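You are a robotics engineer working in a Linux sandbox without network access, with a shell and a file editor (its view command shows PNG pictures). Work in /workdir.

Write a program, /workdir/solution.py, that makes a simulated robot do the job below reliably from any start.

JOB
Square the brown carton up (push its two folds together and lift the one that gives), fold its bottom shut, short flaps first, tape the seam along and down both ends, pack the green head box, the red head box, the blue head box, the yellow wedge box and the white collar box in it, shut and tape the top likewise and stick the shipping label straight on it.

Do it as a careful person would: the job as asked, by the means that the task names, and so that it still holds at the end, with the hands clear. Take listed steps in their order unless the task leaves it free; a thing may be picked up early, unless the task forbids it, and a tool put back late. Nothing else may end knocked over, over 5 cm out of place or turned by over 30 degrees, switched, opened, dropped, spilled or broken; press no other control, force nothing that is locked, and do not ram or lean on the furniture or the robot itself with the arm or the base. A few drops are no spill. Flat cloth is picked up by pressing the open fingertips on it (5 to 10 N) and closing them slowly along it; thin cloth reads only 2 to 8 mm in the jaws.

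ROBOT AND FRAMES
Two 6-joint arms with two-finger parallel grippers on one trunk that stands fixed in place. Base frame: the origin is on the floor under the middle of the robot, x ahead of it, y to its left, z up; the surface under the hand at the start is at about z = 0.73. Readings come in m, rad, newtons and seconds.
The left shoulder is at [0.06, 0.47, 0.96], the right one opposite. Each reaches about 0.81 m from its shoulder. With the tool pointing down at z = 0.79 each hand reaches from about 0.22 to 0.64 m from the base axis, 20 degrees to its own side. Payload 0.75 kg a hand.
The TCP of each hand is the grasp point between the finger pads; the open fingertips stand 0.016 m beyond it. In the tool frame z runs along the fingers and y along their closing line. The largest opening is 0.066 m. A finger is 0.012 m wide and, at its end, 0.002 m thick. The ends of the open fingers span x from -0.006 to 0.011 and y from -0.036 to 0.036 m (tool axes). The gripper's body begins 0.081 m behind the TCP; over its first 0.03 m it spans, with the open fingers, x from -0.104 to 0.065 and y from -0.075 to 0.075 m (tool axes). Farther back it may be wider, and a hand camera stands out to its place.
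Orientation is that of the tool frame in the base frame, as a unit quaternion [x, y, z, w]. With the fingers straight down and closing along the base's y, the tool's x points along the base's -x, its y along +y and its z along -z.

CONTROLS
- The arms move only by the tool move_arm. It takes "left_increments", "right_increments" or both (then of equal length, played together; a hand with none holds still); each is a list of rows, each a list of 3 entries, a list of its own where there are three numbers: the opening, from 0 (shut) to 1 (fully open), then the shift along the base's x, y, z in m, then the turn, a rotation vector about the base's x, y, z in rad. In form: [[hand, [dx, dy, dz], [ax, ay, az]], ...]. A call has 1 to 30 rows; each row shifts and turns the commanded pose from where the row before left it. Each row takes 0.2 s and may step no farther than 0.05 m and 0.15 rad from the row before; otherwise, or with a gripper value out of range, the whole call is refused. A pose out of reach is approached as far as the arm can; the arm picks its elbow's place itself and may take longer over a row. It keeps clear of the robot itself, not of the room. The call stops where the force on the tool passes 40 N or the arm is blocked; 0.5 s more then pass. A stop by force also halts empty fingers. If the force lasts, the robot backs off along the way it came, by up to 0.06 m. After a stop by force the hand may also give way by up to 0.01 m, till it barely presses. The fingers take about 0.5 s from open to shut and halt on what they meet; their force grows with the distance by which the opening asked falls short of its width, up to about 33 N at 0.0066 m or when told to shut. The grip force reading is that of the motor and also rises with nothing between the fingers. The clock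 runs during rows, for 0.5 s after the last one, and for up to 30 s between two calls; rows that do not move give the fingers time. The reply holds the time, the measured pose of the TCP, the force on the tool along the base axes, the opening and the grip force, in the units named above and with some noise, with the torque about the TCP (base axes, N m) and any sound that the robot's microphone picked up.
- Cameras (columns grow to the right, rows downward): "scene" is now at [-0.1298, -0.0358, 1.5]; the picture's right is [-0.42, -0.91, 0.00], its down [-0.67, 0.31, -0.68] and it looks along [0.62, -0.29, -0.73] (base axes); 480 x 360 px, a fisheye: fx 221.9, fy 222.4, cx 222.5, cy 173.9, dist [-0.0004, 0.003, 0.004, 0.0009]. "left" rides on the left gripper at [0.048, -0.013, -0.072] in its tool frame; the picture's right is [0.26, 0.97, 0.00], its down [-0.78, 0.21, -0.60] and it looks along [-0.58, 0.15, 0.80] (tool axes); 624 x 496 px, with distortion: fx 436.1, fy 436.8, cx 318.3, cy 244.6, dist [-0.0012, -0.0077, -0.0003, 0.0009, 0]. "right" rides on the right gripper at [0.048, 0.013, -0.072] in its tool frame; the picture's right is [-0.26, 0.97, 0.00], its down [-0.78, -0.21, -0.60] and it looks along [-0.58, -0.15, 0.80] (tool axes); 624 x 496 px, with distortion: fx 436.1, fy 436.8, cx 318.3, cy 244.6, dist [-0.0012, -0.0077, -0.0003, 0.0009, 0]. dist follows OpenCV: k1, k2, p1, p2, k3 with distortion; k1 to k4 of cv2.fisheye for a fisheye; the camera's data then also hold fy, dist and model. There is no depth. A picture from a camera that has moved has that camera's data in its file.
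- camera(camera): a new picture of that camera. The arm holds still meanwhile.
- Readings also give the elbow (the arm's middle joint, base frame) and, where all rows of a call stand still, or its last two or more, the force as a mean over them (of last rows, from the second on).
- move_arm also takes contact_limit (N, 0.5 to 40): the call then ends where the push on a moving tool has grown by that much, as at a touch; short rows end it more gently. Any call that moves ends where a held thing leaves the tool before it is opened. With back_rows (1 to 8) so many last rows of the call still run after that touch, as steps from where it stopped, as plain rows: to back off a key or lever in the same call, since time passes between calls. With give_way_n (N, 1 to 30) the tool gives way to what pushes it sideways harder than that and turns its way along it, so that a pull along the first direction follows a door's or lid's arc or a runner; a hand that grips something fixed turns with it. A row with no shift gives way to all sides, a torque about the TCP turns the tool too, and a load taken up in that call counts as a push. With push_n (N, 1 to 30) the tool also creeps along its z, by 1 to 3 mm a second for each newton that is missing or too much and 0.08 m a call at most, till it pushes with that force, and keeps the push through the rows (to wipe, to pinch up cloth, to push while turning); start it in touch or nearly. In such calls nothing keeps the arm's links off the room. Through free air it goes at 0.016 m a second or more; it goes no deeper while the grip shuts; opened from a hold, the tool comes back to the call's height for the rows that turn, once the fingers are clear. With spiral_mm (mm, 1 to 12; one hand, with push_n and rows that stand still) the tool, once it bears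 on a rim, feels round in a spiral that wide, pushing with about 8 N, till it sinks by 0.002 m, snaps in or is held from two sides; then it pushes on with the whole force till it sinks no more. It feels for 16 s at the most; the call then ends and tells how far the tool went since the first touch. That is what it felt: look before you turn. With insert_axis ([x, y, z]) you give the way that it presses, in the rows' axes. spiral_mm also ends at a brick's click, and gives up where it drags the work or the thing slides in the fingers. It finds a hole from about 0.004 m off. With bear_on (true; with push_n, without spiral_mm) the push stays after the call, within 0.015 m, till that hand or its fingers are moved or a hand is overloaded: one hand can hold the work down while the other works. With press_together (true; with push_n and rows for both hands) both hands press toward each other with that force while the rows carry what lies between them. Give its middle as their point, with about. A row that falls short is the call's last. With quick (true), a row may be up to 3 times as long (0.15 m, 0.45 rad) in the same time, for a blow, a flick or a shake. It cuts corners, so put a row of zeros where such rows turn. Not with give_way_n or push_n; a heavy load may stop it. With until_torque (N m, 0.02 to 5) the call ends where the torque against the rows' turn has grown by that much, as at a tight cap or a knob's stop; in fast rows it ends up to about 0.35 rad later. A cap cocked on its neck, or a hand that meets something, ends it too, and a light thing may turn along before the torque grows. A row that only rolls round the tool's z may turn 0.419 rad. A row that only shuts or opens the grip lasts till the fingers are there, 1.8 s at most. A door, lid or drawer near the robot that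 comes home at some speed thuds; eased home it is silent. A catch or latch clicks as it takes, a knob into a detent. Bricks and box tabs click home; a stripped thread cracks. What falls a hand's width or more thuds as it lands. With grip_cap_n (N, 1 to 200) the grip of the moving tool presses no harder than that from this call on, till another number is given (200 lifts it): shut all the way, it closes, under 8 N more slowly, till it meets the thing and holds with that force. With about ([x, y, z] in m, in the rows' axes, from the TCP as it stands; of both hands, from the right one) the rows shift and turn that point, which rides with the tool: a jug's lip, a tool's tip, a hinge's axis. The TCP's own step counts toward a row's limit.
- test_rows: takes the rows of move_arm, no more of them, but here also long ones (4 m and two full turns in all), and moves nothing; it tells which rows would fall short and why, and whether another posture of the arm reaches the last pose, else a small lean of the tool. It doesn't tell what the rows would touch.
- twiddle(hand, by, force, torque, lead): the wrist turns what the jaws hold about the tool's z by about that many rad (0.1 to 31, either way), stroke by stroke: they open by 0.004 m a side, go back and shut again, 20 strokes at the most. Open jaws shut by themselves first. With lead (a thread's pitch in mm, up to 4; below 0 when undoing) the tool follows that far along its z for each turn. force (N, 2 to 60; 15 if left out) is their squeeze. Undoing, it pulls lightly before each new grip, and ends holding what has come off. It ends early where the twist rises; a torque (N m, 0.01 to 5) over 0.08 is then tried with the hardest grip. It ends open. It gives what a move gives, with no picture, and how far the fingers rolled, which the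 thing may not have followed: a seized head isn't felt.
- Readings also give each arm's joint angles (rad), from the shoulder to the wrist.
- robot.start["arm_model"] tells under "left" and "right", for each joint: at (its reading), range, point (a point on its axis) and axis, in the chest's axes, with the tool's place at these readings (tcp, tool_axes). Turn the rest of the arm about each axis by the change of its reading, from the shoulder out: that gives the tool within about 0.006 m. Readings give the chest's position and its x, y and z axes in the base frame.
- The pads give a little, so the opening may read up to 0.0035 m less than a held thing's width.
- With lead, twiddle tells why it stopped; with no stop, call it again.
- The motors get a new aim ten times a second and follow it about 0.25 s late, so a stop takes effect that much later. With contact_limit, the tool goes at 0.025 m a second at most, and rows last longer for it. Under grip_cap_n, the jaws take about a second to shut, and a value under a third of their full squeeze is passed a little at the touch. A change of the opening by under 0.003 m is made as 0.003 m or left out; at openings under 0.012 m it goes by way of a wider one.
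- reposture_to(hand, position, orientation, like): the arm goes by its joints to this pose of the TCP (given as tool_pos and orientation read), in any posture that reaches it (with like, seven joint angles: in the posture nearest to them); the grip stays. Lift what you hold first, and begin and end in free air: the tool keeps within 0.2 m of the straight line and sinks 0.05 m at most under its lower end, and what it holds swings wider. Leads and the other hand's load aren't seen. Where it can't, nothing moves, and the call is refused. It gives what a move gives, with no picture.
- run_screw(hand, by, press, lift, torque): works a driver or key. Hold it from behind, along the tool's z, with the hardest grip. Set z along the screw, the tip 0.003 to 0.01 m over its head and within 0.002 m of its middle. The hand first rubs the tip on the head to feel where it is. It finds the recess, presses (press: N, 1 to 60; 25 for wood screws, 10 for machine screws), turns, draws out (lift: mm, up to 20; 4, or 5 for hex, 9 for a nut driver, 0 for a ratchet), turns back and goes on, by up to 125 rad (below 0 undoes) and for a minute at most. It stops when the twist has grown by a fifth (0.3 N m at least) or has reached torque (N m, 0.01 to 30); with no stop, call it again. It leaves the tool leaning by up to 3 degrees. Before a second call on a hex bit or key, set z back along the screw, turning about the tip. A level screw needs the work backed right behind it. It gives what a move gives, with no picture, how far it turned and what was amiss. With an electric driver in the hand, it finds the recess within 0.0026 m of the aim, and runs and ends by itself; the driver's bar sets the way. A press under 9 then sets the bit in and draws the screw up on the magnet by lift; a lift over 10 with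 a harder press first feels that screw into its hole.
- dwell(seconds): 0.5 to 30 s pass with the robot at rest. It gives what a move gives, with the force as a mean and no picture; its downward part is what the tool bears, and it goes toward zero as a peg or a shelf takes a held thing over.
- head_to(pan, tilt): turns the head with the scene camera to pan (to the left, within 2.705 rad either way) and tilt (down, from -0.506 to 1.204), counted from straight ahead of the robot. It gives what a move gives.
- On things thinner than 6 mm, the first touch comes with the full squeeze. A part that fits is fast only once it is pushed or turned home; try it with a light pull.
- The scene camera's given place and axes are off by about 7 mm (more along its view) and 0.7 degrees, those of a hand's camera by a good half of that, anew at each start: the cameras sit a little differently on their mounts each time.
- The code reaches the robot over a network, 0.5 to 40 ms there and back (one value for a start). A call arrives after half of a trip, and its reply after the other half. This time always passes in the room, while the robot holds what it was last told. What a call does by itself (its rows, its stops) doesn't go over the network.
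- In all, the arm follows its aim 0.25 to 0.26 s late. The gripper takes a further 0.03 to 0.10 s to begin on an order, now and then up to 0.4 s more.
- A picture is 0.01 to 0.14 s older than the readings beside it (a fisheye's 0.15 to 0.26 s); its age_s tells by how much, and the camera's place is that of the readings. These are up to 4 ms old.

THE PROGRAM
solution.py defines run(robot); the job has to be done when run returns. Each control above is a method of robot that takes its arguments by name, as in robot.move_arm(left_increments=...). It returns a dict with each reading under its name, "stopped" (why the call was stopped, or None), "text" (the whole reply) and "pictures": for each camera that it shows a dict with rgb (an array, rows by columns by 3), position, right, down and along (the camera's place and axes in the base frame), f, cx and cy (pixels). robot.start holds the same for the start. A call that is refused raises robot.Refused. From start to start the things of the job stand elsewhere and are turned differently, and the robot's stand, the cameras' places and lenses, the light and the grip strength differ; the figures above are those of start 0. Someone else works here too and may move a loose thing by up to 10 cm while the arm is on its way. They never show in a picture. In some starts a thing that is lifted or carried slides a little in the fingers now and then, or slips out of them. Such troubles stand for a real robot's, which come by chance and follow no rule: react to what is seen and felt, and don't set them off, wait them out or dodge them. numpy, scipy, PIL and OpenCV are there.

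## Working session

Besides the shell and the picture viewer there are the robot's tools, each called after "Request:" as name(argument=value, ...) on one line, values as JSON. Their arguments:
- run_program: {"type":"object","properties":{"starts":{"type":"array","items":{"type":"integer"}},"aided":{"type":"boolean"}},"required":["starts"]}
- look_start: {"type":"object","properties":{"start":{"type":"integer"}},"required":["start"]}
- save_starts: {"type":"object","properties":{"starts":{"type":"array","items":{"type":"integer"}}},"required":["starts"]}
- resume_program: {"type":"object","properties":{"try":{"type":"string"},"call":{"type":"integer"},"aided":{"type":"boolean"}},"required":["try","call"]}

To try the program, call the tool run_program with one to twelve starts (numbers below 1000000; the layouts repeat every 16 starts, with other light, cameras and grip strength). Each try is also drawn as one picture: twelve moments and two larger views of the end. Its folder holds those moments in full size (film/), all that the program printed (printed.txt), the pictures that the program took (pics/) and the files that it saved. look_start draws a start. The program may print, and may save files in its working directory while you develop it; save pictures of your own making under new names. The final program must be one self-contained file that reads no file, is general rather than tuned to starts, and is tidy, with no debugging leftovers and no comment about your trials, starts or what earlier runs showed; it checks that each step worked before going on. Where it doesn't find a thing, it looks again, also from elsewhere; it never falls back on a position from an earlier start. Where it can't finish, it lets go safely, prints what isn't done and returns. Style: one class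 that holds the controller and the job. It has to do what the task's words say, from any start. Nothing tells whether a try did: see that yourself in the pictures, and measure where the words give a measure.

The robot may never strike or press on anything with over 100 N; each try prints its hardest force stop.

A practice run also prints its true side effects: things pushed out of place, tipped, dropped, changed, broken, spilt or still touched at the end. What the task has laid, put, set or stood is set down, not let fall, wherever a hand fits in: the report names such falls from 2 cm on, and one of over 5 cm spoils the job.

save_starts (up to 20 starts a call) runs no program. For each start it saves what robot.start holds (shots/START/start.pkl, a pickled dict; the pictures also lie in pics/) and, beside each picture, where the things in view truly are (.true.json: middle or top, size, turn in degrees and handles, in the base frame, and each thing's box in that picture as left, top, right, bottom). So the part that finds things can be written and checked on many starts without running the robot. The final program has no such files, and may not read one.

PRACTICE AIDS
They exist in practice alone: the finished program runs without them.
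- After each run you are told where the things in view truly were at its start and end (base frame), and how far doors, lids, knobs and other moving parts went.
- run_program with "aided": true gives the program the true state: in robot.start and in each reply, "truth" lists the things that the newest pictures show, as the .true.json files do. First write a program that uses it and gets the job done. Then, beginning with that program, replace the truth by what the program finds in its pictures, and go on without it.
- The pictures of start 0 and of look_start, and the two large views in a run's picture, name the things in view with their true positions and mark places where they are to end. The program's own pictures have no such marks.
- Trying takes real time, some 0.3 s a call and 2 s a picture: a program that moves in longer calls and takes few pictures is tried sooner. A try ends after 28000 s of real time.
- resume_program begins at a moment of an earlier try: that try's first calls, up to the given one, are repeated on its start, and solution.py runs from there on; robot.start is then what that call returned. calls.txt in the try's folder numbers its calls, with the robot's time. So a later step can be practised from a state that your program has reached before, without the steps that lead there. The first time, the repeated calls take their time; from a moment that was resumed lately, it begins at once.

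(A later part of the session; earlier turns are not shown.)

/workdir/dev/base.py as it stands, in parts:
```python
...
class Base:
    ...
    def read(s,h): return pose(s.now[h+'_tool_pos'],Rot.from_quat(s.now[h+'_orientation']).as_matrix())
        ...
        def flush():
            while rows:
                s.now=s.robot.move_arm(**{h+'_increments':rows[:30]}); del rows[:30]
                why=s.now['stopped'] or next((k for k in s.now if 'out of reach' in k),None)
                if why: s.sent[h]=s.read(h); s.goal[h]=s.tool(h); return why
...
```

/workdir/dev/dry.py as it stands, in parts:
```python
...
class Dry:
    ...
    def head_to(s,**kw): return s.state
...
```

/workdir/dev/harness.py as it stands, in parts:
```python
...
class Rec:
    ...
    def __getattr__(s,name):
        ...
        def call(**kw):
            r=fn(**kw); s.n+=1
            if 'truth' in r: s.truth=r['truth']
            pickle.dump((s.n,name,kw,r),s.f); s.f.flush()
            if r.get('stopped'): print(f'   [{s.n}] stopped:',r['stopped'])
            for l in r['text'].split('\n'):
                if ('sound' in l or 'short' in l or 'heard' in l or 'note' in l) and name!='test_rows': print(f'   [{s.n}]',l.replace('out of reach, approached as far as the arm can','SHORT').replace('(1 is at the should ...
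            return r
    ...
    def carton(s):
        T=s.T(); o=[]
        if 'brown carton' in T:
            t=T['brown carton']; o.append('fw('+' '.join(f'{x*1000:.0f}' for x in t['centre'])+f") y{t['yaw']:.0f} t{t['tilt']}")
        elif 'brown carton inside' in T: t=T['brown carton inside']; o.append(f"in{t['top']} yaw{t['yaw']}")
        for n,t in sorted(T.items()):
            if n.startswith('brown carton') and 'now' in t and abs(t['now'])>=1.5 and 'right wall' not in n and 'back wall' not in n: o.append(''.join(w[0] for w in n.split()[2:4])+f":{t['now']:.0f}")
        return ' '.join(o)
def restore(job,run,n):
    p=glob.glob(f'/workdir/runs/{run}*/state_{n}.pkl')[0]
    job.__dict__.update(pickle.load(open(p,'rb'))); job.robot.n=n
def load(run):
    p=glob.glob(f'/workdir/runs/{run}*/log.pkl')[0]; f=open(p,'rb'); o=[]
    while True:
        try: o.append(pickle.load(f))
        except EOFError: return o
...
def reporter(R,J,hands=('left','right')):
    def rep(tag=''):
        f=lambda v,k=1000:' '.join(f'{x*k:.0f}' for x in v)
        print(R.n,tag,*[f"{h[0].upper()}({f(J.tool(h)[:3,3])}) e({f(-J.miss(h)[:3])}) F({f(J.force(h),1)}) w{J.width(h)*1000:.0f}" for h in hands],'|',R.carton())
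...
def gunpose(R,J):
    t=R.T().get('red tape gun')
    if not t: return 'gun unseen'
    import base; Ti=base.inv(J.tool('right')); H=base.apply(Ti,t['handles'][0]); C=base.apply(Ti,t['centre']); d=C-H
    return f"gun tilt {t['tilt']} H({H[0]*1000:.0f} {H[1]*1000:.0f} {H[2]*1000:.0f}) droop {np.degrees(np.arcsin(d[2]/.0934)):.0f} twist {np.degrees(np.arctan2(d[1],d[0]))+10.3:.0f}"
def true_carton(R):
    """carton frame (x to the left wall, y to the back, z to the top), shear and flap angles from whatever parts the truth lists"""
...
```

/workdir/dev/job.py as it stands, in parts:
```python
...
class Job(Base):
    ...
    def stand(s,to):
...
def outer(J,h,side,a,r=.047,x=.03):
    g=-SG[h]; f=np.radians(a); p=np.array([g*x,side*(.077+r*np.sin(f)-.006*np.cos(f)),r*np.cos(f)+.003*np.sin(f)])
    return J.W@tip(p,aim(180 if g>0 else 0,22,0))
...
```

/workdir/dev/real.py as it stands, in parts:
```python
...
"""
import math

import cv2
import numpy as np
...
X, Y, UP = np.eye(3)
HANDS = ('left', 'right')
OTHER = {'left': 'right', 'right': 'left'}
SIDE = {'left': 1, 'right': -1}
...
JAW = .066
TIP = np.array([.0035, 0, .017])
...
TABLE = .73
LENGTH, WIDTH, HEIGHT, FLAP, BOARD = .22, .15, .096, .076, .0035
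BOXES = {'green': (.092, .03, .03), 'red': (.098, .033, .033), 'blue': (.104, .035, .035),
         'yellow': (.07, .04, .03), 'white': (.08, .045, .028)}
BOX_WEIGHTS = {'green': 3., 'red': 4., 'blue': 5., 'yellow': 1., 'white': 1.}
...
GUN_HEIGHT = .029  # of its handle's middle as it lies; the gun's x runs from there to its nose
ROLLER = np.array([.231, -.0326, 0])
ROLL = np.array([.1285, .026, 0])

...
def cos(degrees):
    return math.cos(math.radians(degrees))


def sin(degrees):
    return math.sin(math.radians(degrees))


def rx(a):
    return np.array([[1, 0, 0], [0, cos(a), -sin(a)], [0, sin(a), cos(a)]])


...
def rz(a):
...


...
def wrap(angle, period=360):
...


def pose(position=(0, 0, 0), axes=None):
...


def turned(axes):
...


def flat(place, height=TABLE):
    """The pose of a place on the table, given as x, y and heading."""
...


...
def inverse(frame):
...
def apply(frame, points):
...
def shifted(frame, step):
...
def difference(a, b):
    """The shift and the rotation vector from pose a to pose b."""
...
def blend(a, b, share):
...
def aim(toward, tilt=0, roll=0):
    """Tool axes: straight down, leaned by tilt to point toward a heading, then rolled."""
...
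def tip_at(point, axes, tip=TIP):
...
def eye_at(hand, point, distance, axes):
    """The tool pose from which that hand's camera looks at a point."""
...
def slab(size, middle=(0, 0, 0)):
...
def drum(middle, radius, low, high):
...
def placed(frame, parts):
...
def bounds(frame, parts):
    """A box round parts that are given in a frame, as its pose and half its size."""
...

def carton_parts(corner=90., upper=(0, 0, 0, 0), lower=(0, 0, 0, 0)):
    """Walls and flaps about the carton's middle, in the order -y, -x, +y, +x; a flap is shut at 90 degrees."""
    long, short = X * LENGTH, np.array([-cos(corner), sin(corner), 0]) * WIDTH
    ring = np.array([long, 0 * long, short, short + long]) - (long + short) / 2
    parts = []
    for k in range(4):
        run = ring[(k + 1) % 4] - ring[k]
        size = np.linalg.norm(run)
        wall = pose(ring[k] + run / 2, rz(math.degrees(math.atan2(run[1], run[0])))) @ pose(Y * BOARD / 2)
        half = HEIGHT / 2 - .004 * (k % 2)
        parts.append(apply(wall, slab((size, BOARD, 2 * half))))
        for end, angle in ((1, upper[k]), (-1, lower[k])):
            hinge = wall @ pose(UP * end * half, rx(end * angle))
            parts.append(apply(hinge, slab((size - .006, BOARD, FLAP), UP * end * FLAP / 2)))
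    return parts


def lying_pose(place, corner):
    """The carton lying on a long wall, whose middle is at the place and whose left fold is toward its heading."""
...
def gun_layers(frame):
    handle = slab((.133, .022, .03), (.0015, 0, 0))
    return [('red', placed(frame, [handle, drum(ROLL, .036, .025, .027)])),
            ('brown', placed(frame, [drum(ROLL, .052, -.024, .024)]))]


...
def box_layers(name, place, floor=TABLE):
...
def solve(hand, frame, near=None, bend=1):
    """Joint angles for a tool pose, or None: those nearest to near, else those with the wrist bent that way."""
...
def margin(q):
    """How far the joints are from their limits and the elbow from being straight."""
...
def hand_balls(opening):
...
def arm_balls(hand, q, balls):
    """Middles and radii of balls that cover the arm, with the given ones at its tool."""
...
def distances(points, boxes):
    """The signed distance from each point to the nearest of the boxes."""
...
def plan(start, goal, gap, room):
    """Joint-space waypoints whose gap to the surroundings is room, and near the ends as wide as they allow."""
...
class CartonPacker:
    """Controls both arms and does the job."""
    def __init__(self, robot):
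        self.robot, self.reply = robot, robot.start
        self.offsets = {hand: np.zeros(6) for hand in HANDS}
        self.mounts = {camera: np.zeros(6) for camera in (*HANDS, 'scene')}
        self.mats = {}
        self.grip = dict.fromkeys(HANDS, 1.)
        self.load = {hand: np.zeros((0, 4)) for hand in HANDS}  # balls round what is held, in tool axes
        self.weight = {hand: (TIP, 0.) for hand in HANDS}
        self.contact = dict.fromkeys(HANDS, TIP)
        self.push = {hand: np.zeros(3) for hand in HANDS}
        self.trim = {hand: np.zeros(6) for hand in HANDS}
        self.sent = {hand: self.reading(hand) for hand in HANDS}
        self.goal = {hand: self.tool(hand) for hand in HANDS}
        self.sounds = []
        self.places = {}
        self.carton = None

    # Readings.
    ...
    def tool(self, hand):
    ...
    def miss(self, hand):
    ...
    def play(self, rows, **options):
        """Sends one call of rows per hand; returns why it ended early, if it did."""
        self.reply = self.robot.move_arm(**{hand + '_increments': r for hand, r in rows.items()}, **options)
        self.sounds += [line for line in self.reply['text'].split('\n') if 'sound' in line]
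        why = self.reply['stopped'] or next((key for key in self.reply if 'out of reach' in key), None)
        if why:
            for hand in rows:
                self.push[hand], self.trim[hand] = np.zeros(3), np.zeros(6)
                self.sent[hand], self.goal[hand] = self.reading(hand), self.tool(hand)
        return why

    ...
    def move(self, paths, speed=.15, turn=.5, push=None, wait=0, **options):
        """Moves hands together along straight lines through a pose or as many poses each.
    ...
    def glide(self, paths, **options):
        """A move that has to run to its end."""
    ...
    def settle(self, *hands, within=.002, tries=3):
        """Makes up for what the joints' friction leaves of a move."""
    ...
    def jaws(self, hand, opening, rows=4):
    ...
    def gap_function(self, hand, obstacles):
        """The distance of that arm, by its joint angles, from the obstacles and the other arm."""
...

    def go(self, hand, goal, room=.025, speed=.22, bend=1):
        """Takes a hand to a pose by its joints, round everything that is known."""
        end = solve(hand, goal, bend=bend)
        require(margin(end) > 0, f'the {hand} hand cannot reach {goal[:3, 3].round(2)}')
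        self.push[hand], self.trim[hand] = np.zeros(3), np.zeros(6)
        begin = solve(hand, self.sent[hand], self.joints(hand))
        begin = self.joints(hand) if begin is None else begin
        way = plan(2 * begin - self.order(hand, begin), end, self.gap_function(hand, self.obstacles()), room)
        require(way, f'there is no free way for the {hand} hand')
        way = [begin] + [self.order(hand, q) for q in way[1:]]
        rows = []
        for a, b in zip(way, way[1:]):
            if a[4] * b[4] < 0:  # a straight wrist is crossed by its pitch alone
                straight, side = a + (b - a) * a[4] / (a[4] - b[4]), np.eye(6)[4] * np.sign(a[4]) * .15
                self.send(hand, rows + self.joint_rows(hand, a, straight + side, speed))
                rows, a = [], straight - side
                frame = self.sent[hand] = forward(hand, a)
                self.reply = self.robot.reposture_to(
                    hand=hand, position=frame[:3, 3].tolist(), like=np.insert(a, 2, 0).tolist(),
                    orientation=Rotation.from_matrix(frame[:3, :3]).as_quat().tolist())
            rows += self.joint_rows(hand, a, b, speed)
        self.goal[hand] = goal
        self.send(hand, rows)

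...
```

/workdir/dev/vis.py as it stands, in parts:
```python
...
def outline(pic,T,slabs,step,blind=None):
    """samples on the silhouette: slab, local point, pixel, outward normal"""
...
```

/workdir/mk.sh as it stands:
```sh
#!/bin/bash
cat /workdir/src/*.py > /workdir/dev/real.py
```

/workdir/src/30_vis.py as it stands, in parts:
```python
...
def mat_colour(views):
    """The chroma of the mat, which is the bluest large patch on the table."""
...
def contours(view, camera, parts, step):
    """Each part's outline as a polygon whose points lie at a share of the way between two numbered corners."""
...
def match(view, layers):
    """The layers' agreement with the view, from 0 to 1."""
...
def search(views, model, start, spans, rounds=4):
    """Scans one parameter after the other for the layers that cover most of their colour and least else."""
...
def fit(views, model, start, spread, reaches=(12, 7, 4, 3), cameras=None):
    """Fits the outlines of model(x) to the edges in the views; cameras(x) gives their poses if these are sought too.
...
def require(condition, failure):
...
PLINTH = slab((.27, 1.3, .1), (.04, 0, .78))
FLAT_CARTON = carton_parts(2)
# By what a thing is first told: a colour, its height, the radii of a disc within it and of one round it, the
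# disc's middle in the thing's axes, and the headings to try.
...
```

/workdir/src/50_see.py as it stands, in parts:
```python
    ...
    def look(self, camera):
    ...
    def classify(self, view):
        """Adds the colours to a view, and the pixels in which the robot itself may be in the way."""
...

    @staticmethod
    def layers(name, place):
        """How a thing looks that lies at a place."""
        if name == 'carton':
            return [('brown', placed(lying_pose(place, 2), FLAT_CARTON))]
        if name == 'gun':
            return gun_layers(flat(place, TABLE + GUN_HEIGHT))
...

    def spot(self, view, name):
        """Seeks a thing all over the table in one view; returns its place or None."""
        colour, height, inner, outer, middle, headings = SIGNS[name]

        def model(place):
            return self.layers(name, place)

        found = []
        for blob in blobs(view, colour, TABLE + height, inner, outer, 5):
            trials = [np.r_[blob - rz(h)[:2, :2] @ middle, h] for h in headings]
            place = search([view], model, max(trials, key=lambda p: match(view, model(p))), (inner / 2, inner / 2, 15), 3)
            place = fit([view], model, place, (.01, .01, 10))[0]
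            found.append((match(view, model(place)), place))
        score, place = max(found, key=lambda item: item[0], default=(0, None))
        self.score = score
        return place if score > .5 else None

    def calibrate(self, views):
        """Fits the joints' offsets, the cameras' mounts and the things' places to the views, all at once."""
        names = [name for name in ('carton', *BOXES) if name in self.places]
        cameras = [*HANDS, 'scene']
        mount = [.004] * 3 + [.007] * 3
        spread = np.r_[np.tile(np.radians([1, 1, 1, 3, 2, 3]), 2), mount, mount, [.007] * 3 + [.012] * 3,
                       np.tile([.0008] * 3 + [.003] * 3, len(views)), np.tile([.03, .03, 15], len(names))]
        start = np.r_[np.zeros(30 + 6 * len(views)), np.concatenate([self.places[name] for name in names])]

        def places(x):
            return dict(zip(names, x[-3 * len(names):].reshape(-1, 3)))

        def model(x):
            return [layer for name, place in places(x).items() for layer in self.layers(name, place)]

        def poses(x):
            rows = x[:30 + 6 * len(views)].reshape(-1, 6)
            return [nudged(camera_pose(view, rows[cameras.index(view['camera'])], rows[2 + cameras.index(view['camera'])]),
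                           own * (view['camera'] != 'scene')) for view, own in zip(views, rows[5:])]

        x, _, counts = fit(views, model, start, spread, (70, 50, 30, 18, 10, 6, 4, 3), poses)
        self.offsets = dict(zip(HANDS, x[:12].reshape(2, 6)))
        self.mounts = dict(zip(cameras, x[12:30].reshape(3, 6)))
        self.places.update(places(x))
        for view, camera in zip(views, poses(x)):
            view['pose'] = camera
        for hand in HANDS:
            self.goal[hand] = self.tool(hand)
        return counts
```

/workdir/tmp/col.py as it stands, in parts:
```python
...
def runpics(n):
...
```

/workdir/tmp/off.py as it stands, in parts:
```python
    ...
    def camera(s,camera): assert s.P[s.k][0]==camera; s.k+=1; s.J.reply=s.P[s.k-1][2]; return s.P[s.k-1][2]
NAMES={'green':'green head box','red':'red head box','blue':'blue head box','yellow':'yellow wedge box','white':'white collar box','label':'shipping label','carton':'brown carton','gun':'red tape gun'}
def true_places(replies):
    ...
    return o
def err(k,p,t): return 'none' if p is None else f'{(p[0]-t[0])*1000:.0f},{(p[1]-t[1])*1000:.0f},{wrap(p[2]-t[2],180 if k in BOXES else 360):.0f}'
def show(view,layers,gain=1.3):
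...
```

```bash
cd /workdir && python3 - <<'P'
import re
p='src/40_ctrl.py'; s=open(p).read()
s=s.replace("""        self.sounds += [line for line in self.reply['text'].split('\\n') if 'sound' in line]
""","""        self.sounds += self.reply.get('heard', '') + ' '
""")
s=s.replace("""        self.sounds = []
        self.places = {}
        self.carton = None
""","""        self.sounds = ''
        self.places = {}  # of the things that lie on the table
        self.headroom = .09  # kept above the table on the way
        self.carton, self.corner, self.upper, self.lower = None, 2., np.zeros(4), np.zeros(4)
""")
open(p,'w').write(s)
p='src/10_geom.py'; s=open(p).read()
s=s.replace("""    handle = slab((.133, .022, .03), (.0015, 0, 0))
    return [('red', placed(frame, [handle, drum(ROLL, .036, .025, .027)])),
            ('brown', placed(frame, [drum(ROLL, .052, -.024, .024)]))]
""","""    handle = np.vstack([slab((.134, .022, .022), X * .002), slab((.134, .013, .031), X * .002)])
    return [('red', placed(frame, [handle, drum(ROLL, .0375, .025, .026)])),
            ('brown', placed(frame, [drum(ROLL, .053, -.0255, .0255)]))]
""")
s=s.replace("""def carton_parts(""","""def region(low, high):
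    return bounds(pose(), [low, high])


def carton_parts(""",1)
open(p,'w').write(s)
p='src/00_head.py'; s=open(p).read()
s=s.replace("ROLL = np.array([.1285, .026, 0])","ROLL = np.array([.1285, .0265, 0])")
open(p,'w').write(s)
p='src/50_see.py'; s=open(p).read()
s=s.replace("        self.score = score\n","")
open(p,'w').write(s)
P
cat > tmp/k.py <<'P'
import sys; sys.path.insert(0,'/workdir/dev')
from real import *
np.set_printoptions(precision=3,suppress=True,linewidth=200)
ROOM=[region((-1,-2,0),(2,2,.73)),region((-1,-.6,0),(.168,.6,.83))]
def chk(hand,poses,bend=1):
    q=solve(hand,poses[0],bend=bend); m=9;c=9;j=0;b=9
    for T in poses:
        q2=solve(hand,T,q) if q is not None else None
        if q2 is None: return None
        j=max(j,np.abs(q2-q).max()); q=q2; m=min(m,margin(q)); b=min(b,abs(q[4])); P,r=arm_balls(hand,q,hand_balls(0)); c=min(c,(distances(P,ROOM)-r).min())
    return np.array([m,b,c])
def hands(A,roll,h): return A@tip_at([SIDE[h]*.1145,0,0],aim(90+90*SIDE[h],82,-SIDE[h]*roll))
def path(A0,A1,turn,zs):
    for u in np.linspace(0,1,19):
        G=blend(A0,A1,u); G[2,3]=zs(u); yield G,turn*u
print('stand')
for r0 in range(-60,330,15):
    zs=lambda u:.73+max(.124*sin(90*u)+.077*cos(90*u),0)+(.02 if 0<u<1 else 0)
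    o=[chk(h,[hands(G,r0+a,h) for G,a in path(flat((.335,-.145,92)),flat((.33,-.075,98)),90,zs)]) for h in HANDS]
    o2=[chk(h,[hands(G,r0+a,h) for G,a in path(flat((.33,-.075,98)),flat((.342,-.19,103)),0,lambda u:.854)]) for h in HANDS]
    print(r0,*o,'  carry',*o2)
P
./mk.sh; python3 tmp/k.py
```

```text
stand
-60 [-0.821  1.05   0.02 ] [-0.961  1.413  0.02 ]   carry [0.306 0.928 0.054] [0.556 1.414 0.067]
-45 [-1.083  1.05   0.028] [-1.224  1.414  0.028]   carry [0.309 0.926 0.049] [0.297 1.414 0.075]
-30 [-1.345  1.05   0.026] [-1.485  1.414  0.026]   carry [0.223 0.925 0.051] [0.032 1.413 0.073]
-15 [-0.046  1.05   0.025] [-1.746  1.414  0.025]   carry [-0.04   0.924  0.053] [-0.005  1.413  0.072]
0 [0.218 1.051 0.026] [0.04  1.414 0.026]   carry [0.119 0.923 0.055] [0.259 1.413 0.073]
15 [0.371 1.052 0.025] [0.304 1.414 0.025]   carry [0.32  0.923 0.063] [0.523 1.413 0.072]
30 [0.369 1.054 0.026] [0.466 1.414 0.026]   carry [0.322 0.924 0.072] [0.554 1.413 0.073]
45 [0.367 1.056 0.028] [0.464 1.415 0.028]   carry [0.324 0.925 0.068] [0.551 1.414 0.075]
60 [0.365 1.057 0.02 ] [0.461 1.415 0.02 ]   carry [0.325 0.926 0.067] [0.548 1.414 0.067]
75 [0.362 1.059 0.016] [0.458 1.415 0.016]   carry [0.326 0.928 0.063] [0.545 1.414 0.063]
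90 [0.359 1.061 0.016] [0.454 1.415 0.016]   carry [0.326 0.93  0.063] [0.542 1.414 0.063]
105 [0.357 1.062 0.012] [0.451 1.415 0.012]   carry [0.325 0.932 0.059] [0.54  1.414 0.059]
120 [0.355 1.064 0.012] [0.448 1.415 0.012]   carry [0.324 0.934 0.059] [0.537 1.414 0.059]
135 [ 0.353  1.064 -0.002] [ 0.446  1.415 -0.002]   carry [0.321 0.935 0.045] [0.536 1.415 0.045]
150 [ 0.352  1.064 -0.016] [ 0.444  1.414 -0.016]   carry [0.319 0.937 0.031] [0.535 1.415 0.031]
165 [ 0.352  1.064 -0.024] [ 0.443  1.414 -0.024]   carry [0.316 0.938 0.023] [0.535 1.415 0.023]
180 [ 0.352  1.063 -0.027] [ 0.443  1.414 -0.027]   carry [0.313 0.938 0.02 ] [0.536 1.415 0.02 ]
195 [ 0.354  1.062 -0.024] [ 0.444  1.414 -0.024]   carry [0.31  0.938 0.023] [0.538 1.415 0.023]
210 [ 0.355  1.06  -0.016] [ 0.445  1.414 -0.016]   carry [0.308 0.938 0.031] [0.54  1.415 0.031]
225 [ 0.357  1.058 -0.002] [ 0.36   1.414 -0.002]   carry [0.306 0.937 0.023] [0.542 1.415 0.045]
240 [0.232 1.056 0.012] [0.095 1.413 0.012]   carry [0.305 0.935 0.01 ] [0.545 1.414 0.059]
255 [-0.032  1.054  0.012] [-0.17   1.413  0.012]   carry [0.304 0.934 0.007] [0.548 1.414 0.059]
270 [-0.295  1.053  0.016] [-0.434  1.413  0.016]   carry [0.304 0.932 0.02 ] [0.552 1.414 0.063]
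285 [-0.559  1.051  0.016] [-0.698  1.413  0.016]   carry [0.305 0.93  0.04 ] [0.554 1.414 0.063]
300 [-0.821  1.05   0.02 ] [-0.961  1.413  0.02 ]   carry [0.306 0.928 0.054] [0.556 1.414 0.067]
315 [-1.083  1.05   0.028] [-1.224  1.414  0.028]   carry [0.309 0.926 0.049] [0.297 1.414 0.075]
```

```bash
cd /workdir && python3 - <<'P'
p='src/40_ctrl.py'; s=open(p).read()
s=s.replace("""        self.carton, self.corner, self.upper, self.lower = None, 2., np.zeros(4), np.zeros(4)
""","""        self.lying, self.corner, self.upper, self.lower = True, 2., np.zeros(4), np.zeros(4)  # of the carton
""")
s=s.replace("""    def go(self, hand, goal, room=.025""","""    def ease(self, hand, poses, obstacles=(), opening=0.):
        \"\"\"How well a hand can pass through poses; below 0 it is short of reach or of room.\"\"\"
        q, worst = solve(hand, poses[0]), 1.
        for frame in poses:
            q = None if q is None else solve(hand, frame, q)
            if q is None:
                return -1.
            worst = min(worst, margin(q) - .08, q[4] - .25)
            if obstacles and worst > 0:
                points, radii = arm_balls(hand, q, hand_balls(opening))
                worst = min(worst, 30 * (distances(points, obstacles) - radii).min())
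        return worst

    def go(self, hand, goal, room=.025""")
s=s.replace("self.gap_function(hand, self.obstacles()), room)","self.gap_function(hand, obstacles), room)")
s=s.replace("""        way = plan(2 * begin""","""        obstacles = [*self.obstacles(), region((-1, -2, 0), (2, 2, TABLE + self.headroom))]
        way = plan(2 * begin""")
open(p,'w').write(s)

p='src/50_see.py'; s=open(p).read()
s=s.replace('''    @staticmethod
    def layers(name, place):
        """How a thing looks that lies at a place."""
        if name == 'carton':
            return [('brown', placed(lying_pose(place, 2), FLAT_CARTON))]
''','''    def carton_pose(self, place, corner):
        """The carton's middle; its x runs along the long walls to the left."""
        if self.lying:
            return lying_pose(place, corner)
        return flat(place, TABLE + HEIGHT / 2 + (FLAP if self.lower[0] < 45 else .002))

    def rim(self):
        return shifted(self.carton_pose(self.places['carton'], self.corner), UP * HEIGHT / 2)

    def layers(self, name, place):
        """How a thing looks that lies at a place."""
        if name == 'carton':
            parts = carton_parts(self.corner, self.upper, self.lower)
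            return [('brown', placed(self.carton_pose(place, self.corner), parts))]
''')
s=s.replace('''    def spot(self, view, name):''','''    def outline(self, name, place):
        frame = flat(place)
        parts = [part for _, parts in self.layers(name, place) for part in placed(inverse(frame), parts)]
        return bounds(frame, parts + [GUN_HEAD] * (name == 'gun'))

    def obstacles(self, *ignored):
        return FURNITURE + [self.outline(name, place) for name, place in self.places.items() if name not in ignored]

    def spot(self, view, name):''')
s=s.replace('''    def calibrate(self, views):''','''    def refind(self, view, name):
        """Corrects a thing's place by one view; tells whether the thing was seen."""
        def model(place):
            return self.layers(name, place)

        place = search([view], model, self.places[name], (.012, .012, 9), 3)
        place = fit([view], model, place, (.01, .01, 10))[0]
        if match(view, model(place)) < .55:
            place = self.spot(view, name)
        if place is not None:
            self.places[name] = place
        return place is not None

    def seek(self, name):
        """Looks for a thing with the head, then with each hand, till it is found."""
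        for hand, point in [(None, None), ('scene', None), *LOOKOUTS]:
            if hand == 'scene':
                self.park()
            elif hand:
                self.grip[hand] = 1.
                self.go(hand, eye_at(hand, [*point, TABLE], .4, aim(0)))
            view = self.look(hand or 'scene')
            if name in self.places:
                if self.refind(view, name):
                    return
            elif (place := self.spot(view, name)) is not None:
                self.places[name] = place
                return
        raise RuntimeError(f'the {TITLES[name]} is not to be seen')

    def see_carton(self, doubt=.015, corner=2., flaps=(0, 0, 0, 0), cameras=('scene',)):
        """Measures the carton's place, corner and upper flaps, given how far each may be from what is expected."""
        def model(x):
            return [('brown', placed(self.carton_pose(x[:3], x[3]), carton_parts(x[3], x[4:], self.lower)))]

        views = [self.look(camera) for camera in cameras]
        spread = np.r_[doubt, doubt, doubt * 400, corner, flaps]
        x = search(views, model, np.r_[self.places['carton'], self.corner, self.upper], spread, 3)
        x = fit(views, model, x, spread + 1e-3)[0]
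        self.places['carton'], self.corner, self.upper = x[:3], x[3], x[4:]
        return match(views[0], model(x))

    def calibrate(self, views):''')
open(p,'w').write(s)

p='src/30_vis.py'; s=open(p).read()
s=s.replace('''FLAT_CARTON = carton_parts(2)
''','''FURNITURE = [region((-1, -.6, 0), (.168, .6, .83)), region((-1, -.2, 0), (-.03, .2, 1.7)),
             region((.64, -.7, 0), (1, -.15, 1))]
GUN_HEAD = slab((.07, .07, .058), (.213, -.015, GUN_HEIGHT))
''')
s=s.rstrip('\n')+'''
TITLES = {'carton': 'carton', 'gun': 'tape gun', 'label': 'label', **{name: name + ' box' for name in BOXES}}

# Where the work is done.
HEAD = {'pan': -.4, 'tilt': 1.}
PARKED = {'left': pose((.3, .55, 1.05), aim(0)), 'right': pose((.22, -.7, 1.05), aim(-50))}
SURVEY = {'right': ((.37, -.2), [(-30, 15, 60), (60, 45, -150), (90, 45, 120), (-60, 45, -150), (-180, 30, 90)]),
          'left': ((.38, .03), [(-180, 15, -60), (-120, 45, -120), (30, 45, 150), (-30, 30, -90), (-90, 45, 150)])}
LOOKOUTS = [('left', (.45, .25)), ('left', (.45, 0)), ('right', (.5, -.25)), ('right', (.5, -.55))]
WORK_AREA = region((.1, -.46, 0), (.455, .14, 1))
SQUARING, FOLDING, TAPING = np.array([[.335, -.145, 92], [.33, -.075, 98], [.342, -.19, 103]])
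'''
open(p,'w').write(s)
P
cat > src/60_boxes.py <<'P'

    # Finding everything.

    def park(self, *hands):
        for hand in hands or HANDS:
            if np.linalg.norm(difference(self.goal[hand], PARKED[hand])) > .02:
                self.go(hand, PARKED[hand])

    def survey(self):
        """Finds the things, and learns from them how the arms and the cameras truly stand."""
        self.park()
        self.reply = self.robot.head_to(**HEAD)
        taken = [(self.look('scene'), self.reply)]
        for hand, (middle, directions) in SURVEY.items():
            for direction in directions:
                self.go(hand, eye_at(hand, [*middle, TABLE], .36, aim(*direction)))
                taken.append((self.look(hand), self.reply))
            self.park(hand)
        views, latest = [view for view, _ in taken], self.reply
        for camera in (*HANDS, 'scene'):
            self.mats[camera] = mat_colour([view for view in views if view['camera'] == camera])
        for view, self.reply in taken:
            self.classify(view)
        self.reply = latest
        for name in ('carton', *BOXES):
            place = next((place for view in views if (place := self.spot(view, name)) is not None), None)
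            if place is not None:
                self.places[name] = place
        require('carton' in self.places, 'the carton is not to be seen')
        require(np.median(self.calibrate(views)) > 60, 'the cameras do not agree on where the things are')
        self.headroom = .04
        view = self.look('scene')
        for name in TITLES:
            if name in self.places and self.refind(view, name):
                continue
            self.places[name] = self.spot(view, name)
            if self.places[name] is None:
                del self.places[name]
                self.seek(name)

    # The small boxes.

    def approach(self, hand, name, place, grip):
        """The poses from which a hand looks at a box, comes down on it and grips it."""
        grasp = flat(place) @ grip
        return [eye_at(hand, apply(flat(place), UP * .015), .2, grasp[:3, :3]), shifted(grasp, UP * .045), grasp]

    def best_grip(self, name, place, obstacles, tilts, height):
        """The easiest way to take a box by its long sides, as its ease, the hand and the grip in the box's axes."""
        found = []
        for hand in HANDS:
            for tilt in tilts:
                for toward in (0, 180):
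                    grip = pose(UP * height, aim(toward, tilt))
                    ease = self.ease(hand, self.approach(hand, name, place, grip), obstacles, BOXES[name][1] + .02)
                    found.append((min(ease, .4) - .001 * abs(tilt - PACKING_TILT), hand, grip))
        return max(found, key=lambda item: item[0])

    def packing_grip(self, name, place, obstacles):
        return self.best_grip(name, place, obstacles, [PACKING_TILT], GRIP_HEIGHTS[name])

    def pick(self, name, choose):
        """Takes a box up from the table; choose(place) gives the ease, the hand and its grip."""
        length, width, height = BOXES[name]
        for _ in range(6):
            expected = self.places[name]
            ease, hand, grip = choose(expected)
            if ease < 0:
                return None
            self.park(OTHER[hand])
            self.grip[hand] = 1.
            self.go(hand, self.approach(hand, name, expected, grip)[0])
            if not self.refind(self.look(hand), name):
                self.seek(name)
                continue
            place = self.places[name]
            place[2] = expected[2] + wrap(place[2] - expected[2], 180)
            if np.linalg.norm(place[:2] - expected[:2]) > .02 or abs(place[2] - expected[2]) > 15:
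                continue
            _, above, grasp = self.approach(hand, name, place, grip)
            self.grip[hand] = min((width + .024) / JAW, 1.)
            self.glide({hand: above})
            self.settle(hand, tries=2)
            if not self.move({hand: grasp}, speed=.08) and self.miss(hand)[2] > -.016:
                self.settle(hand, tries=2)
                self.jaws(hand, 0)
                if abs(self.width(hand) - width) < .005:
                    grip = inverse(flat(place)) @ self.tool(hand)
                    self.weight[hand] = (apply(inverse(grip), UP * height / 2), BOX_WEIGHTS[name])
                    self.load[hand] = np.array([[*apply(inverse(grip), (x, 0, height / 2)), .025]
                                                for x in (.015 - length / 2, 0, length / 2 - .015)])
                    del self.places[name]
                    self.glide({hand: shifted(grasp, UP * .055)}, speed=.1)
                    return hand, grip
                self.jaws(hand, width + .024)
            self.glide({hand: above})
        raise RuntimeError(f'the {TITLES[name]} could not be picked up')

    def let_go(self, hand, opening):
        self.weight[hand], self.load[hand] = (TIP, 0.), np.zeros((0, 4))
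        self.jaws(hand, opening)

    def packing_obstacles(self, name):
        carton = bounds(flat(FOLDING), [slab((LENGTH, .27, .18), UP * .09)])
        return [*self.obstacles(name, 'carton'), carton]

    def out_of_the_way(self, name, place):
        """Whether a box there leaves the work area free and can be taken for packing."""
        corners = box_layers(name, place)[0][1][0]
        edge = np.vstack([corners, (corners + corners[::-1][[3, 2, 1, 0, 7, 6, 5, 4]]) / 2])
        return (distances(edge, [WORK_AREA]).min() > 0
                and self.packing_grip(name, place, self.packing_obstacles(name))[0] > .03)

    def spare_place(self, name, hand, grip, near):
        """The nearest place out of the way to which that hand can bring the box."""
        places = np.mgrid[.23:.6:.03, -.44:.46:.03, -180:180:30].reshape(3, -1).T
        places = places[np.argsort(np.hypot(*(places - near)[:, :2].T) + np.abs(wrap(places[:, 2] - near[2])) / 3000)]
        others, spine = self.obstacles(name), np.outer([-.5, 0, .5], X * (BOXES[name][0] - BOXES[name][1])) + UP * .01
        for place in places:
            points = apply(flat(place), spine)
            if (distances(points, others).min() > .055 and distances(points, [WORK_AREA]).min() > .04
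                    and self.ease(hand, self.approach(hand, name, place, grip)[1:], others, BOXES[name][1] + .02) > .05
                    and self.out_of_the_way(name, place)):
                return place
        raise RuntimeError(f'there is no room for the {TITLES[name]}')

    def set_aside(self, name):
        def choose(place):
            return self.best_grip(name, place, self.obstacles(name, 'carton'), (20, 0, 35, 50, -15), .026)

        origin = self.places[name]
        taken = self.pick(name, choose)
        require(taken, f'the {TITLES[name]} is out of reach')
        hand, grip = taken
        place = self.spare_place(name, hand, grip, origin)
        down = flat(place) @ grip
        self.go(hand, shifted(down, UP * .055), room=.012)
        self.glide({hand: shifted(down, UP * .012)}, speed=.1)
        self.settle(hand, within=.004, tries=1)
        self.glide({hand: shifted(down, -UP * .002)}, speed=.04)
        self.let_go(hand, BOXES[name][1] + .024)
        self.places[name] = place
        self.glide({hand: shifted(down, UP * .06)})

    def clear_work_area(self):
        for _ in range(12):
            names = [name for name in BOXES if not self.out_of_the_way(name, self.places[name])]
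            if not names:
                return
            self.set_aside(max(names, key=lambda name: self.places[name][1]))
        raise RuntimeError('the work area could not be cleared')
P
cat >> src/30_vis.py <<'P'
PACKING_TILT = 20
GRIP_HEIGHTS = {'green': .022, 'red': .022, 'blue': .031, 'yellow': .022, 'white': .022}
P
cat > dev/h.py <<'P'
"""development harness for the real program"""
import pickle, os, time, glob, traceback, numpy as np, cv2
import real; from real import *
import harness
from harness import load
np.set_printoptions(precision=3,suppress=True,linewidth=200)
NAMES={'green':'green head box','red':'red head box','blue':'blue head box','yellow':'yellow wedge box','white':'white collar box','label':'shipping label','carton':'brown carton','gun':'red tape gun'}
f=lambda v,k=1000:' '.join(f'{x*k:.0f}' for x in v)
class Rec(harness.Rec):
    def __getattr__(s,name):
        fn=getattr(s.r,name)
        def call(**kw):
            r=fn(**kw); s.n+=1
            if 'truth' in r: s.truth=r['truth']
            pickle.dump((s.n,name,kw,r),s.f); s.f.flush()
            if r.get('stopped') and 'contact_limit' not in kw: print(f'   [{s.n}] stopped:',r['stopped'][:110])
            for k in r:
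                if 'out of reach' in k: print(f'   [{s.n}]',k[:10],'SHORT',str(r[k])[:90])
            if r.get('heard','rip').replace('rip','').strip(', '): print(f'   [{s.n}] heard',r['heard'])
            return r
        return call
def true_place(R,k):
    t=R.T().get(NAMES[k])
    if t: return np.r_[(t['handles'][0] if k=='gun' else t['centre'])[:2],t['yaw']+{'carton':180,'label':90}.get(k,0)]
def err(R,J,k):
    t=true_place(R,k); p=J.places.get(k)
    return '?' if t is None or p is None else f'{(p[0]-t[0])*1000:.0f},{(p[1]-t[1])*1000:.0f},{wrap(p[2]-t[2],180 if k in BOXES else 360):.0f}'
def tcarton(R,J):
    try: C,sh,fl=harness.true_carton(R)
    except Exception: return 'true?'
    x=C[:3,0]*np.sign(C[1,0]); hd=np.degrees(np.arctan2(x[1],x[0])); E=J.carton_pose(J.places['carton'],J.corner)
    up='b' if C[2,2]<0 else 't'; sh=90 if sh is None else sh
    tilt=np.degrees(np.arccos(min(1,np.abs(C[2,:3]).max())))
    return f"true({f(C[:3,3])} h{hd:.0f} c{sh:.0f} t{tilt:.0f}) {up}[{' '.join(f'{fl[w+up]:.0f}' if w+up in fl else '?' for w in ('brfl' if (C[:3,1]@rz(hd)[:,1])<0 else 'frbl'))}] err({f(E[:3,3]-C[:3,3])} h{J.places['carton'][2]-hd:.0f}) est c{J.corner:.0f} [{f(J.upper,1)}]"
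def show(view,layers,gain=1.3):
    im=np.clip(view['rgb'][...,::-1]*gain,0,255).astype(np.uint8).copy(); im[view['blind']>0]//=2; im[...,2][view['blind']>0]+=50
    for c,parts in layers:
        for poly,*_ in contours(view,view['pose'],parts,.02): cv2.polylines(im,[np.round(np.clip(poly,-9000,9000)*16).astype(np.int32)],True,(0,255,0),1,shift=4)
    return im
def begin(robot,run=None,n=None):
    R=Rec(robot); J=CartonPacker(R); t0=time.time()
    if run:
        p=glob.glob(f'/workdir/runs/{run}*/state_{n}.pkl')[0]; J.__dict__.update(pickle.load(open(p,'rb'))); R.n=n
    def mark(name=''):
        pickle.dump({k:v for k,v in J.__dict__.items() if k!='robot' and not callable(v)},open(f'state_{R.n}.pkl','wb')); print(f'== {name} @{R.n} t={J.reply.get("time_s")} real={time.time()-t0:.0f}')
    def rep(tag='',hands=HANDS):
        print(R.n,tag,*[f"{h[0].upper()}({f(apply(J.tool(h),TIP))}) e({f(-J.miss(h)[:3])}) F({f(J.reply[h+'_wrist_force'],1)}) w{J.width(h)*1000:.0f}" for h in hands],'|',tcarton(R,J))
    see=J.see_carton
    def see_carton(*a,**k):
        m=see(*a,**k); print(R.n,'see',f'{m:.2f}',tcarton(R,J)); return m
    J.see_carton=see_carton
    ref=J.refind
    def refind(view,name):
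        ok=ref(view,name)
        if view['camera']!='scene' or not ok: print(R.n,'refind',name,view['camera'],ok,f(J.places[name][:2]),round(J.places[name][2]),'err',err(R,J,name))
        return ok
    J.refind=refind
    real.REP=rep; real.MARK=mark
    return R,J,mark,rep
P
cat > dev/x.py <<'P'
from h import *
def run(robot):
    R,J,mark,rep=begin(robot)
    J.survey(); print(*[f'{k[:3]}({err(R,J,k)})' for k in NAMES]); mark('survey')
    J.clear_work_area(); J.park(); J.look('scene'); print(*[f'{k[:3]}({f(J.places[k][:2])}|{err(R,J,k)})' for k in NAMES]); mark('clear')
P
cat > tmp/k.py <<'P'
import sys,pickle,time; sys.path.insert(0,'/workdir/dev'); sys.path.insert(0,'/workdir/tmp')
from real import *; import col, off
for n in range(16):
    P=col.runpics(n); R=type('R',(),{'start':P[0][2]}); J=CartonPacker(R); J.places=off.true_places([p[2] for p in P]); o=f'{n:2d}'; t0=time.time()
    for _ in range(8):
        names=[k for k in BOXES if not J.out_of_the_way(k,J.places[k])]
        if not names: break
        k=max(names,key=lambda k:J.places[k][1]); p=J.places[k]
        e,h,g=J.best_grip(k,p,J.obstacles(k,'carton'),(20,0,35,50,-15),.026); q=J.spare_place(k,h,g,p); J.places[k]=q
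        o+=f" {k}({p[0]:.2f},{p[1]:.2f}) {h[0]}{e:.2f} t{np.degrees(np.arccos(-g[2,2])):.0f}>({q[0]:.2f},{q[1]:.2f})"
    print(o,'|',*[f"{J.packing_grip(k,J.places[k],J.packing_obstacles(k))[1][0]}" for k in BOXES],f'{time.time()-t0:.1f}s')
P
./mk.sh; python3 tmp/k.py
```

```text
 0 red(0.27,0.17) l0.40 t20>(0.29,0.19) green(0.46,0.14) l0.34 t20>(0.41,0.31) yellow(0.62,0.07) l-0.08 t50>(0.59,0.31) | l l l l l 0.2s
 1 green(0.56,0.11) l-1.00 t20>(0.56,0.13) red(0.26,0.10) l0.38 t20>(0.38,0.19) yellow(0.43,0.09) l0.35 t20>(0.38,0.28) | l l l l l 0.1s
 2 yellow(0.35,0.13) l0.40 t20>(0.29,0.22) red(0.25,0.10) l0.31 t0>(0.26,0.31) white(0.39,0.04) l0.18 t20>(0.50,0.07) green(0.28,-0.02) r0.33 t0>(0.56,-0.23) | r l l l l 0.2s
 3 red(0.27,0.14) l0.40 t20>(0.26,0.19) blue(0.41,0.13) l0.35 t0>(0.41,0.19) yellow(0.51,0.06) l0.04 t35>(0.50,0.07) green(0.25,0.00) l0.36 t15>(0.26,0.28) | l l l l l 0.2sTraceback (most recent call last):
  File "/workdir/tmp/k.py", line 9, in <module>
    e,h,g=J.best_grip(k,p,J.obstacles(k,'carton'),(20,0,35,50,-15),.026); q=J.spare_place(k,h,g,p); J.places[k]=q
                                                                            ~~~~~~~~~~~~~^^^^^^^^^
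  File "/workdir/dev/real.py", line 1051, in spare_place
    raise RuntimeError(f'there is no room for the {TITLES[name]}')
RuntimeError: there is no room for the yellow box
```

```bash
cd /workdir && python3 - <<'P'
p='src/60_boxes.py'; s=open(p).read()
i=s.index('    # The small boxes.')
s=s[:i]+'''    # The small boxes. A grip is the tool's pose in the axes of a box, from the middle of its underside.

    @staticmethod
    def approach(hand, place, grip, lean=0):
        """The poses from which a hand looks at a box, comes down on it and grips it."""
        grasp = flat(place) @ pose(UP * (.015 + .0003 * abs(lean)), rx(lean)) @ pose(-UP * .015) @ grip
        return [eye_at(hand, apply(flat(place), UP * .015), .2, grasp[:3, :3]), shifted(grasp, UP * .045), grasp]

    def grips(self, name, place, obstacles, shapes):
        """The ways to take a box by its long sides, the best first; a shape is a tilt, a lean, a shift and a height."""
        found = []
        for hand, toward, (tilt, lean, shift, height) in product(HANDS, (0, 180), shapes):
            grip = turned(rz(toward)) @ pose((shift, 0, height), aim(0, tilt))
            ease = self.ease(hand, self.approach(hand, place, grip, lean), obstacles, BOXES[name][1] + .022)
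            if ease > 0:
                flaws = abs(tilt - PACKING_TILT) / 500 + abs(lean) / 70 + abs(shift) * 4 + .15 * (hand == 'right')
                found.append((flaws - min(ease, .2), hand, grip, lean))
        return [way[1:] for way in sorted(found, key=lambda way: way[0])]

    def packing_grips(self, name, place, carton):
        shapes = [(PACKING_TILT, 0, 0, GRIP_HEIGHTS[name])]
        return self.grips(name, place, [*self.obstacles(name, 'carton'), carton], shapes)

    def pick(self, name, choose):
        """Takes a box up from the table by the first of the ways that choose(place) gives; returns it or None."""
        length, width, height = BOXES[name]
        for _ in range(6):
            expected = self.places[name]
            way = next(iter(choose(expected)), None)
            if way is None:
                return None
            hand, grip, lean = way[:3]
            self.park(OTHER[hand])
            self.grip[hand] = 1.
            self.go(hand, self.approach(hand, expected, grip, lean)[0])
            if not self.refind(self.look(hand), name):
                self.seek(name)
                continue
            place = self.places[name]
            place[2] = expected[2] + wrap(place[2] - expected[2], 180)
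            if np.linalg.norm(place[:2] - expected[:2]) > .015 or abs(place[2] - expected[2]) > 12:
                continue
            _, above, grasp = self.approach(hand, place, grip, lean)
            self.grip[hand] = min((width + .024) / JAW, 1.)
            self.glide({hand: above})
            self.settle(hand, tries=2)
            if not self.move({hand: grasp}, speed=.08) and self.miss(hand)[2] > -.016:
                self.settle(hand, tries=2)
                self.jaws(hand, 0)
                if abs(self.width(hand) - width) < .006:
                    self.weight[hand] = (apply(inverse(grip), UP * height / 2), BOX_WEIGHTS[name])
                    self.load[hand] = np.array([[*apply(inverse(grip), (x, 0, height / 2)), .025]
                                                for x in (.015 - length / 2, 0, length / 2 - .015)])
                    self.glide({hand: shifted(grasp, UP * .055)}, speed=.1)
                    return way
                self.jaws(hand, width + .024)
            self.glide({hand: above})
        raise RuntimeError(f'the {TITLES[name]} could not be picked up')

    def let_go(self, hand, opening):
        self.weight[hand], self.load[hand] = (TIP, 0.), np.zeros((0, 4))
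        self.jaws(hand, opening)

    def out_of_the_way(self, name, place, room=0.):
        """Whether a box there leaves the work area free and can be taken for packing."""
        length, width, _ = BOXES[name]
        edge = apply(flat(place), [(x * length, y * width, 0) for x in (-.5, 0, .5) for y in (-.5, .5)])
        return distances(edge, WORK_AREA).min() > room and self.packing_grips(name, place, OPEN_CARTON)

    def spare_place(self, name, hand, grip, near):
        """The nearest place out of the way to which that hand can bring a box, or None."""
        places = np.mgrid[.23:.6:.03, -.44:.46:.03, -180:180:30].reshape(3, -1).T
        places = places[np.argsort(np.hypot(*(places - near)[:, :2].T) + np.abs(wrap(places[:, 2] - near[2])) / 3000)]
        others, spine = self.obstacles(name), np.outer([-.5, 0, .5], X * (BOXES[name][0] - BOXES[name][1])) + UP * .005
        for place in places:
            points = apply(flat(place), spine)
            if (distances(points, others).min() > .055 and distances(points, WORK_AREA).min() > .03
                    and self.ease(hand, self.approach(hand, place, grip), others, BOXES[name][1] + .022) > .1
                    and self.out_of_the_way(name, place, .015)):
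                return place
        return None

    def ways_aside(self, name, place):
        shapes = product((20, 0, 30, 40, 50, 60, -15), (0, -10, 10, -20, 20), (0, -.018), [.026])
        for hand, grip, lean in self.grips(name, place, self.obstacles(name, 'carton'), shapes):
            spare = self.spare_place(name, hand, grip, place)
            if spare is not None:
                yield hand, grip, lean, spare

    def set_aside(self, name):
        way = self.pick(name, lambda place: self.ways_aside(name, place))
        require(way, f'the {TITLES[name]} is out of reach')
        hand, grip, _, spare = way
        del self.places[name]
        down = flat(spare) @ grip
        self.go(hand, shifted(down, UP * .055), room=.012)
        self.glide({hand: shifted(down, UP * .012)}, speed=.1)
        self.settle(hand, within=.004, tries=1)
        self.glide({hand: shifted(down, -UP * .002)}, speed=.04)
        self.let_go(hand, BOXES[name][1] + .024)
        self.places[name] = spare
        self.glide({hand: shifted(down, UP * .06)})

    def clear_work_area(self):
        for _ in range(12):
            names = [name for name in BOXES if not self.out_of_the_way(name, self.places[name])]
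            if not names:
                return
            self.set_aside(max(names, key=lambda name: self.places[name][1]))
        raise RuntimeError('the work area could not be cleared')
'''
open(p,'w').write(s)
p='src/30_vis.py'; s=open(p).read()
s=s.replace("WORK_AREA = region((.1, -.46, 0), (.455, .14, 1))\n","WORK_AREA = [region((.1, -.46, 0), (.43, .115, 1)), region((.1, -.46, 0), (.475, .04, 1))]\n")
s=s.replace("PACKING_TILT = 20","OPEN_CARTON = bounds(flat(FOLDING), [slab((LENGTH, .28, .16), UP * .08)])\nPACKING_TILT = 20")
open(p,'w').write(s)
p='src/00_head.py'; s=open(p).read()
s=s.replace("import math\n","import math\nfrom itertools import product\n")
open(p,'w').write(s)
P
cat > tmp/k.py <<'P'
import sys,pickle,time; sys.path.insert(0,'/workdir/dev'); sys.path.insert(0,'/workdir/tmp')
from real import *; import col, off
out={}
for n in range(16):
    P=col.runpics(n); R=type('R',(),{'start':P[0][2]}); J=CartonPacker(R); J.places=off.true_places([p[2] for p in P]); o=f'{n:2d}'; t0=time.time(); P0=dict(J.places)
    for _ in range(8):
        names=[k for k in BOXES if not J.out_of_the_way(k,J.places[k])]
        if not names: break
        k=max(names,key=lambda k:J.places[k][1]); p=J.places[k]
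        w=next(J.ways_aside(k,p),None)
        if w is None: o+=f' {k} NONE {p}'; break
        h,g,l,q=w; J.places[k]=q
        o+=f" {k}({p[0]:.2f},{p[1]:.2f}) {h[0]} t{np.degrees(np.arccos(-g[2,2])):.0f} l{l} s{g[0,3]:.2f}>({q[0]:.2f},{q[1]:.2f})"
    print(o,'|',*[f"{(J.packing_grips(k,J.places[k],OPEN_CARTON) or ['-'])[0][0][0]}" for k in BOXES],f'{time.time()-t0:.1f}s'); out[n]=(P0,dict(J.places))
pickle.dump(out,open('tmp/layouts.pkl','wb'))
P
./mk.sh; python3 tmp/k.py
```

```text
 0 yellow(0.62,0.07) l t30 l10 s0.02>(0.56,0.10) | l l l l l 0.1s
 1 green(0.56,0.11) l t20 l10 s0.00>(0.56,0.10) red(0.26,0.10) l t20 l0 s0.00>(0.35,0.19) yellow(0.43,0.09) l t20 l0 s0.00>(0.44,0.16) | l l l l l 0.5s
 2 yellow(0.35,0.13) l t20 l0 s0.00>(0.29,0.22) red(0.25,0.10) l t20 l0 s0.00>(0.26,0.31) white(0.39,0.04) l t20 l0 s0.00>(0.47,0.13) green(0.28,-0.02) l t0 l0 s0.00>(0.38,0.31) | l l l l l 0.9s
 3 red(0.27,0.14) l t20 l0 s0.00>(0.26,0.16) blue(0.41,0.13) l t20 l0 s0.00>(0.41,0.16) green(0.25,0.00) l t20 l0 s0.00>(0.26,0.25) | l l l l l 0.6s
 4 red(0.41,0.12) l t20 l0 s0.00>(0.35,0.19) blue(0.27,-0.03) l t20 l0 s0.00>(0.26,0.19) yellow(0.45,-0.07) r t20 l0 s0.00>(0.56,-0.38) | l l l r l 0.7s
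 5 yellow(0.34,0.16) l t0 l0 s0.00>(0.35,0.19) white(0.33,0.06) l t0 l0 s0.00>(0.26,0.19) red(0.47,0.06) l t20 l0 s0.00>(0.59,0.25) | l l l l l 0.6s
 6 blue(0.33,0.14) l t20 l0 s0.00>(0.32,0.16) yellow(0.44,0.06) l t20 l0 s0.00>(0.53,0.07) green(0.40,-0.03) l t30 l0 s0.00>(0.59,0.13) red(0.27,-0.08) r t20 l0 s0.00>(0.56,-0.41) | l r l l l 1.1s
 7 blue(0.33,0.33) l t0 l0 s0.00>(0.32,0.34) yellow(0.34,0.10) l t0 l0 s0.00>(0.35,0.16) white(0.47,0.09) l t0 l0 s0.00>(0.50,0.13) | l l l l l 0.5s
 8 red(0.39,0.08) l t0 l0 s0.00>(0.29,0.16) blue(0.44,-0.01) l t20 l10 s0.00>(0.50,0.25) green(0.26,-0.04) l t20 l0 s0.00>(0.26,0.28) | l l l l l 1.8s
 9 yellow(0.29,0.03) l t20 l0 s0.00>(0.29,0.31) | l l l l l 0.3s
10 green(0.35,0.13) l t0 l0 s0.00>(0.35,0.16) red(0.23,0.08) l t0 l10 s0.00>(0.26,0.22) blue(0.43,0.04) l t20 l0 s0.00>(0.47,0.13) | l l l l l 0.5s
11 green(0.27,0.14) l t20 l0 s0.00>(0.26,0.19) white(0.49,0.09) l t20 l0 s-0.02>(0.56,0.10) yellow(0.37,0.08) l t20 l0 s0.00>(0.32,0.31) | l l l l l 0.6s
12 green(0.28,0.00) l t0 l0 s0.00>(0.47,0.13) | l l l l l 0.3s
13 yellow(0.58,0.13) l t20 l-10 s0.00>(0.59,0.13) red(0.46,0.11) l t20 l0 s0.00>(0.44,0.31) | l l l l l 0.3s
14 blue(0.28,0.16) l t0 l0 s0.00>(0.29,0.16) red(0.37,0.04) l t20 l0 s0.00>(0.47,0.13) white(0.53,-0.02) r t20 l0 s0.02>(0.56,-0.44) green(0.26,-0.08) l t20 l0 s0.00>(0.26,0.25) yellow NONE [  0.6  -0.2 149. ] | l l l - r 15.2s
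15 yellow(0.41,0.15) l t0 l0 s0.00>(0.41,0.16) green(0.39,0.06) l t20 l0 s0.00>(0.53,0.19) white(0.52,-0.17) r t20 l0 s0.00>(0.53,-0.20) | l l l l r 0.2s
```

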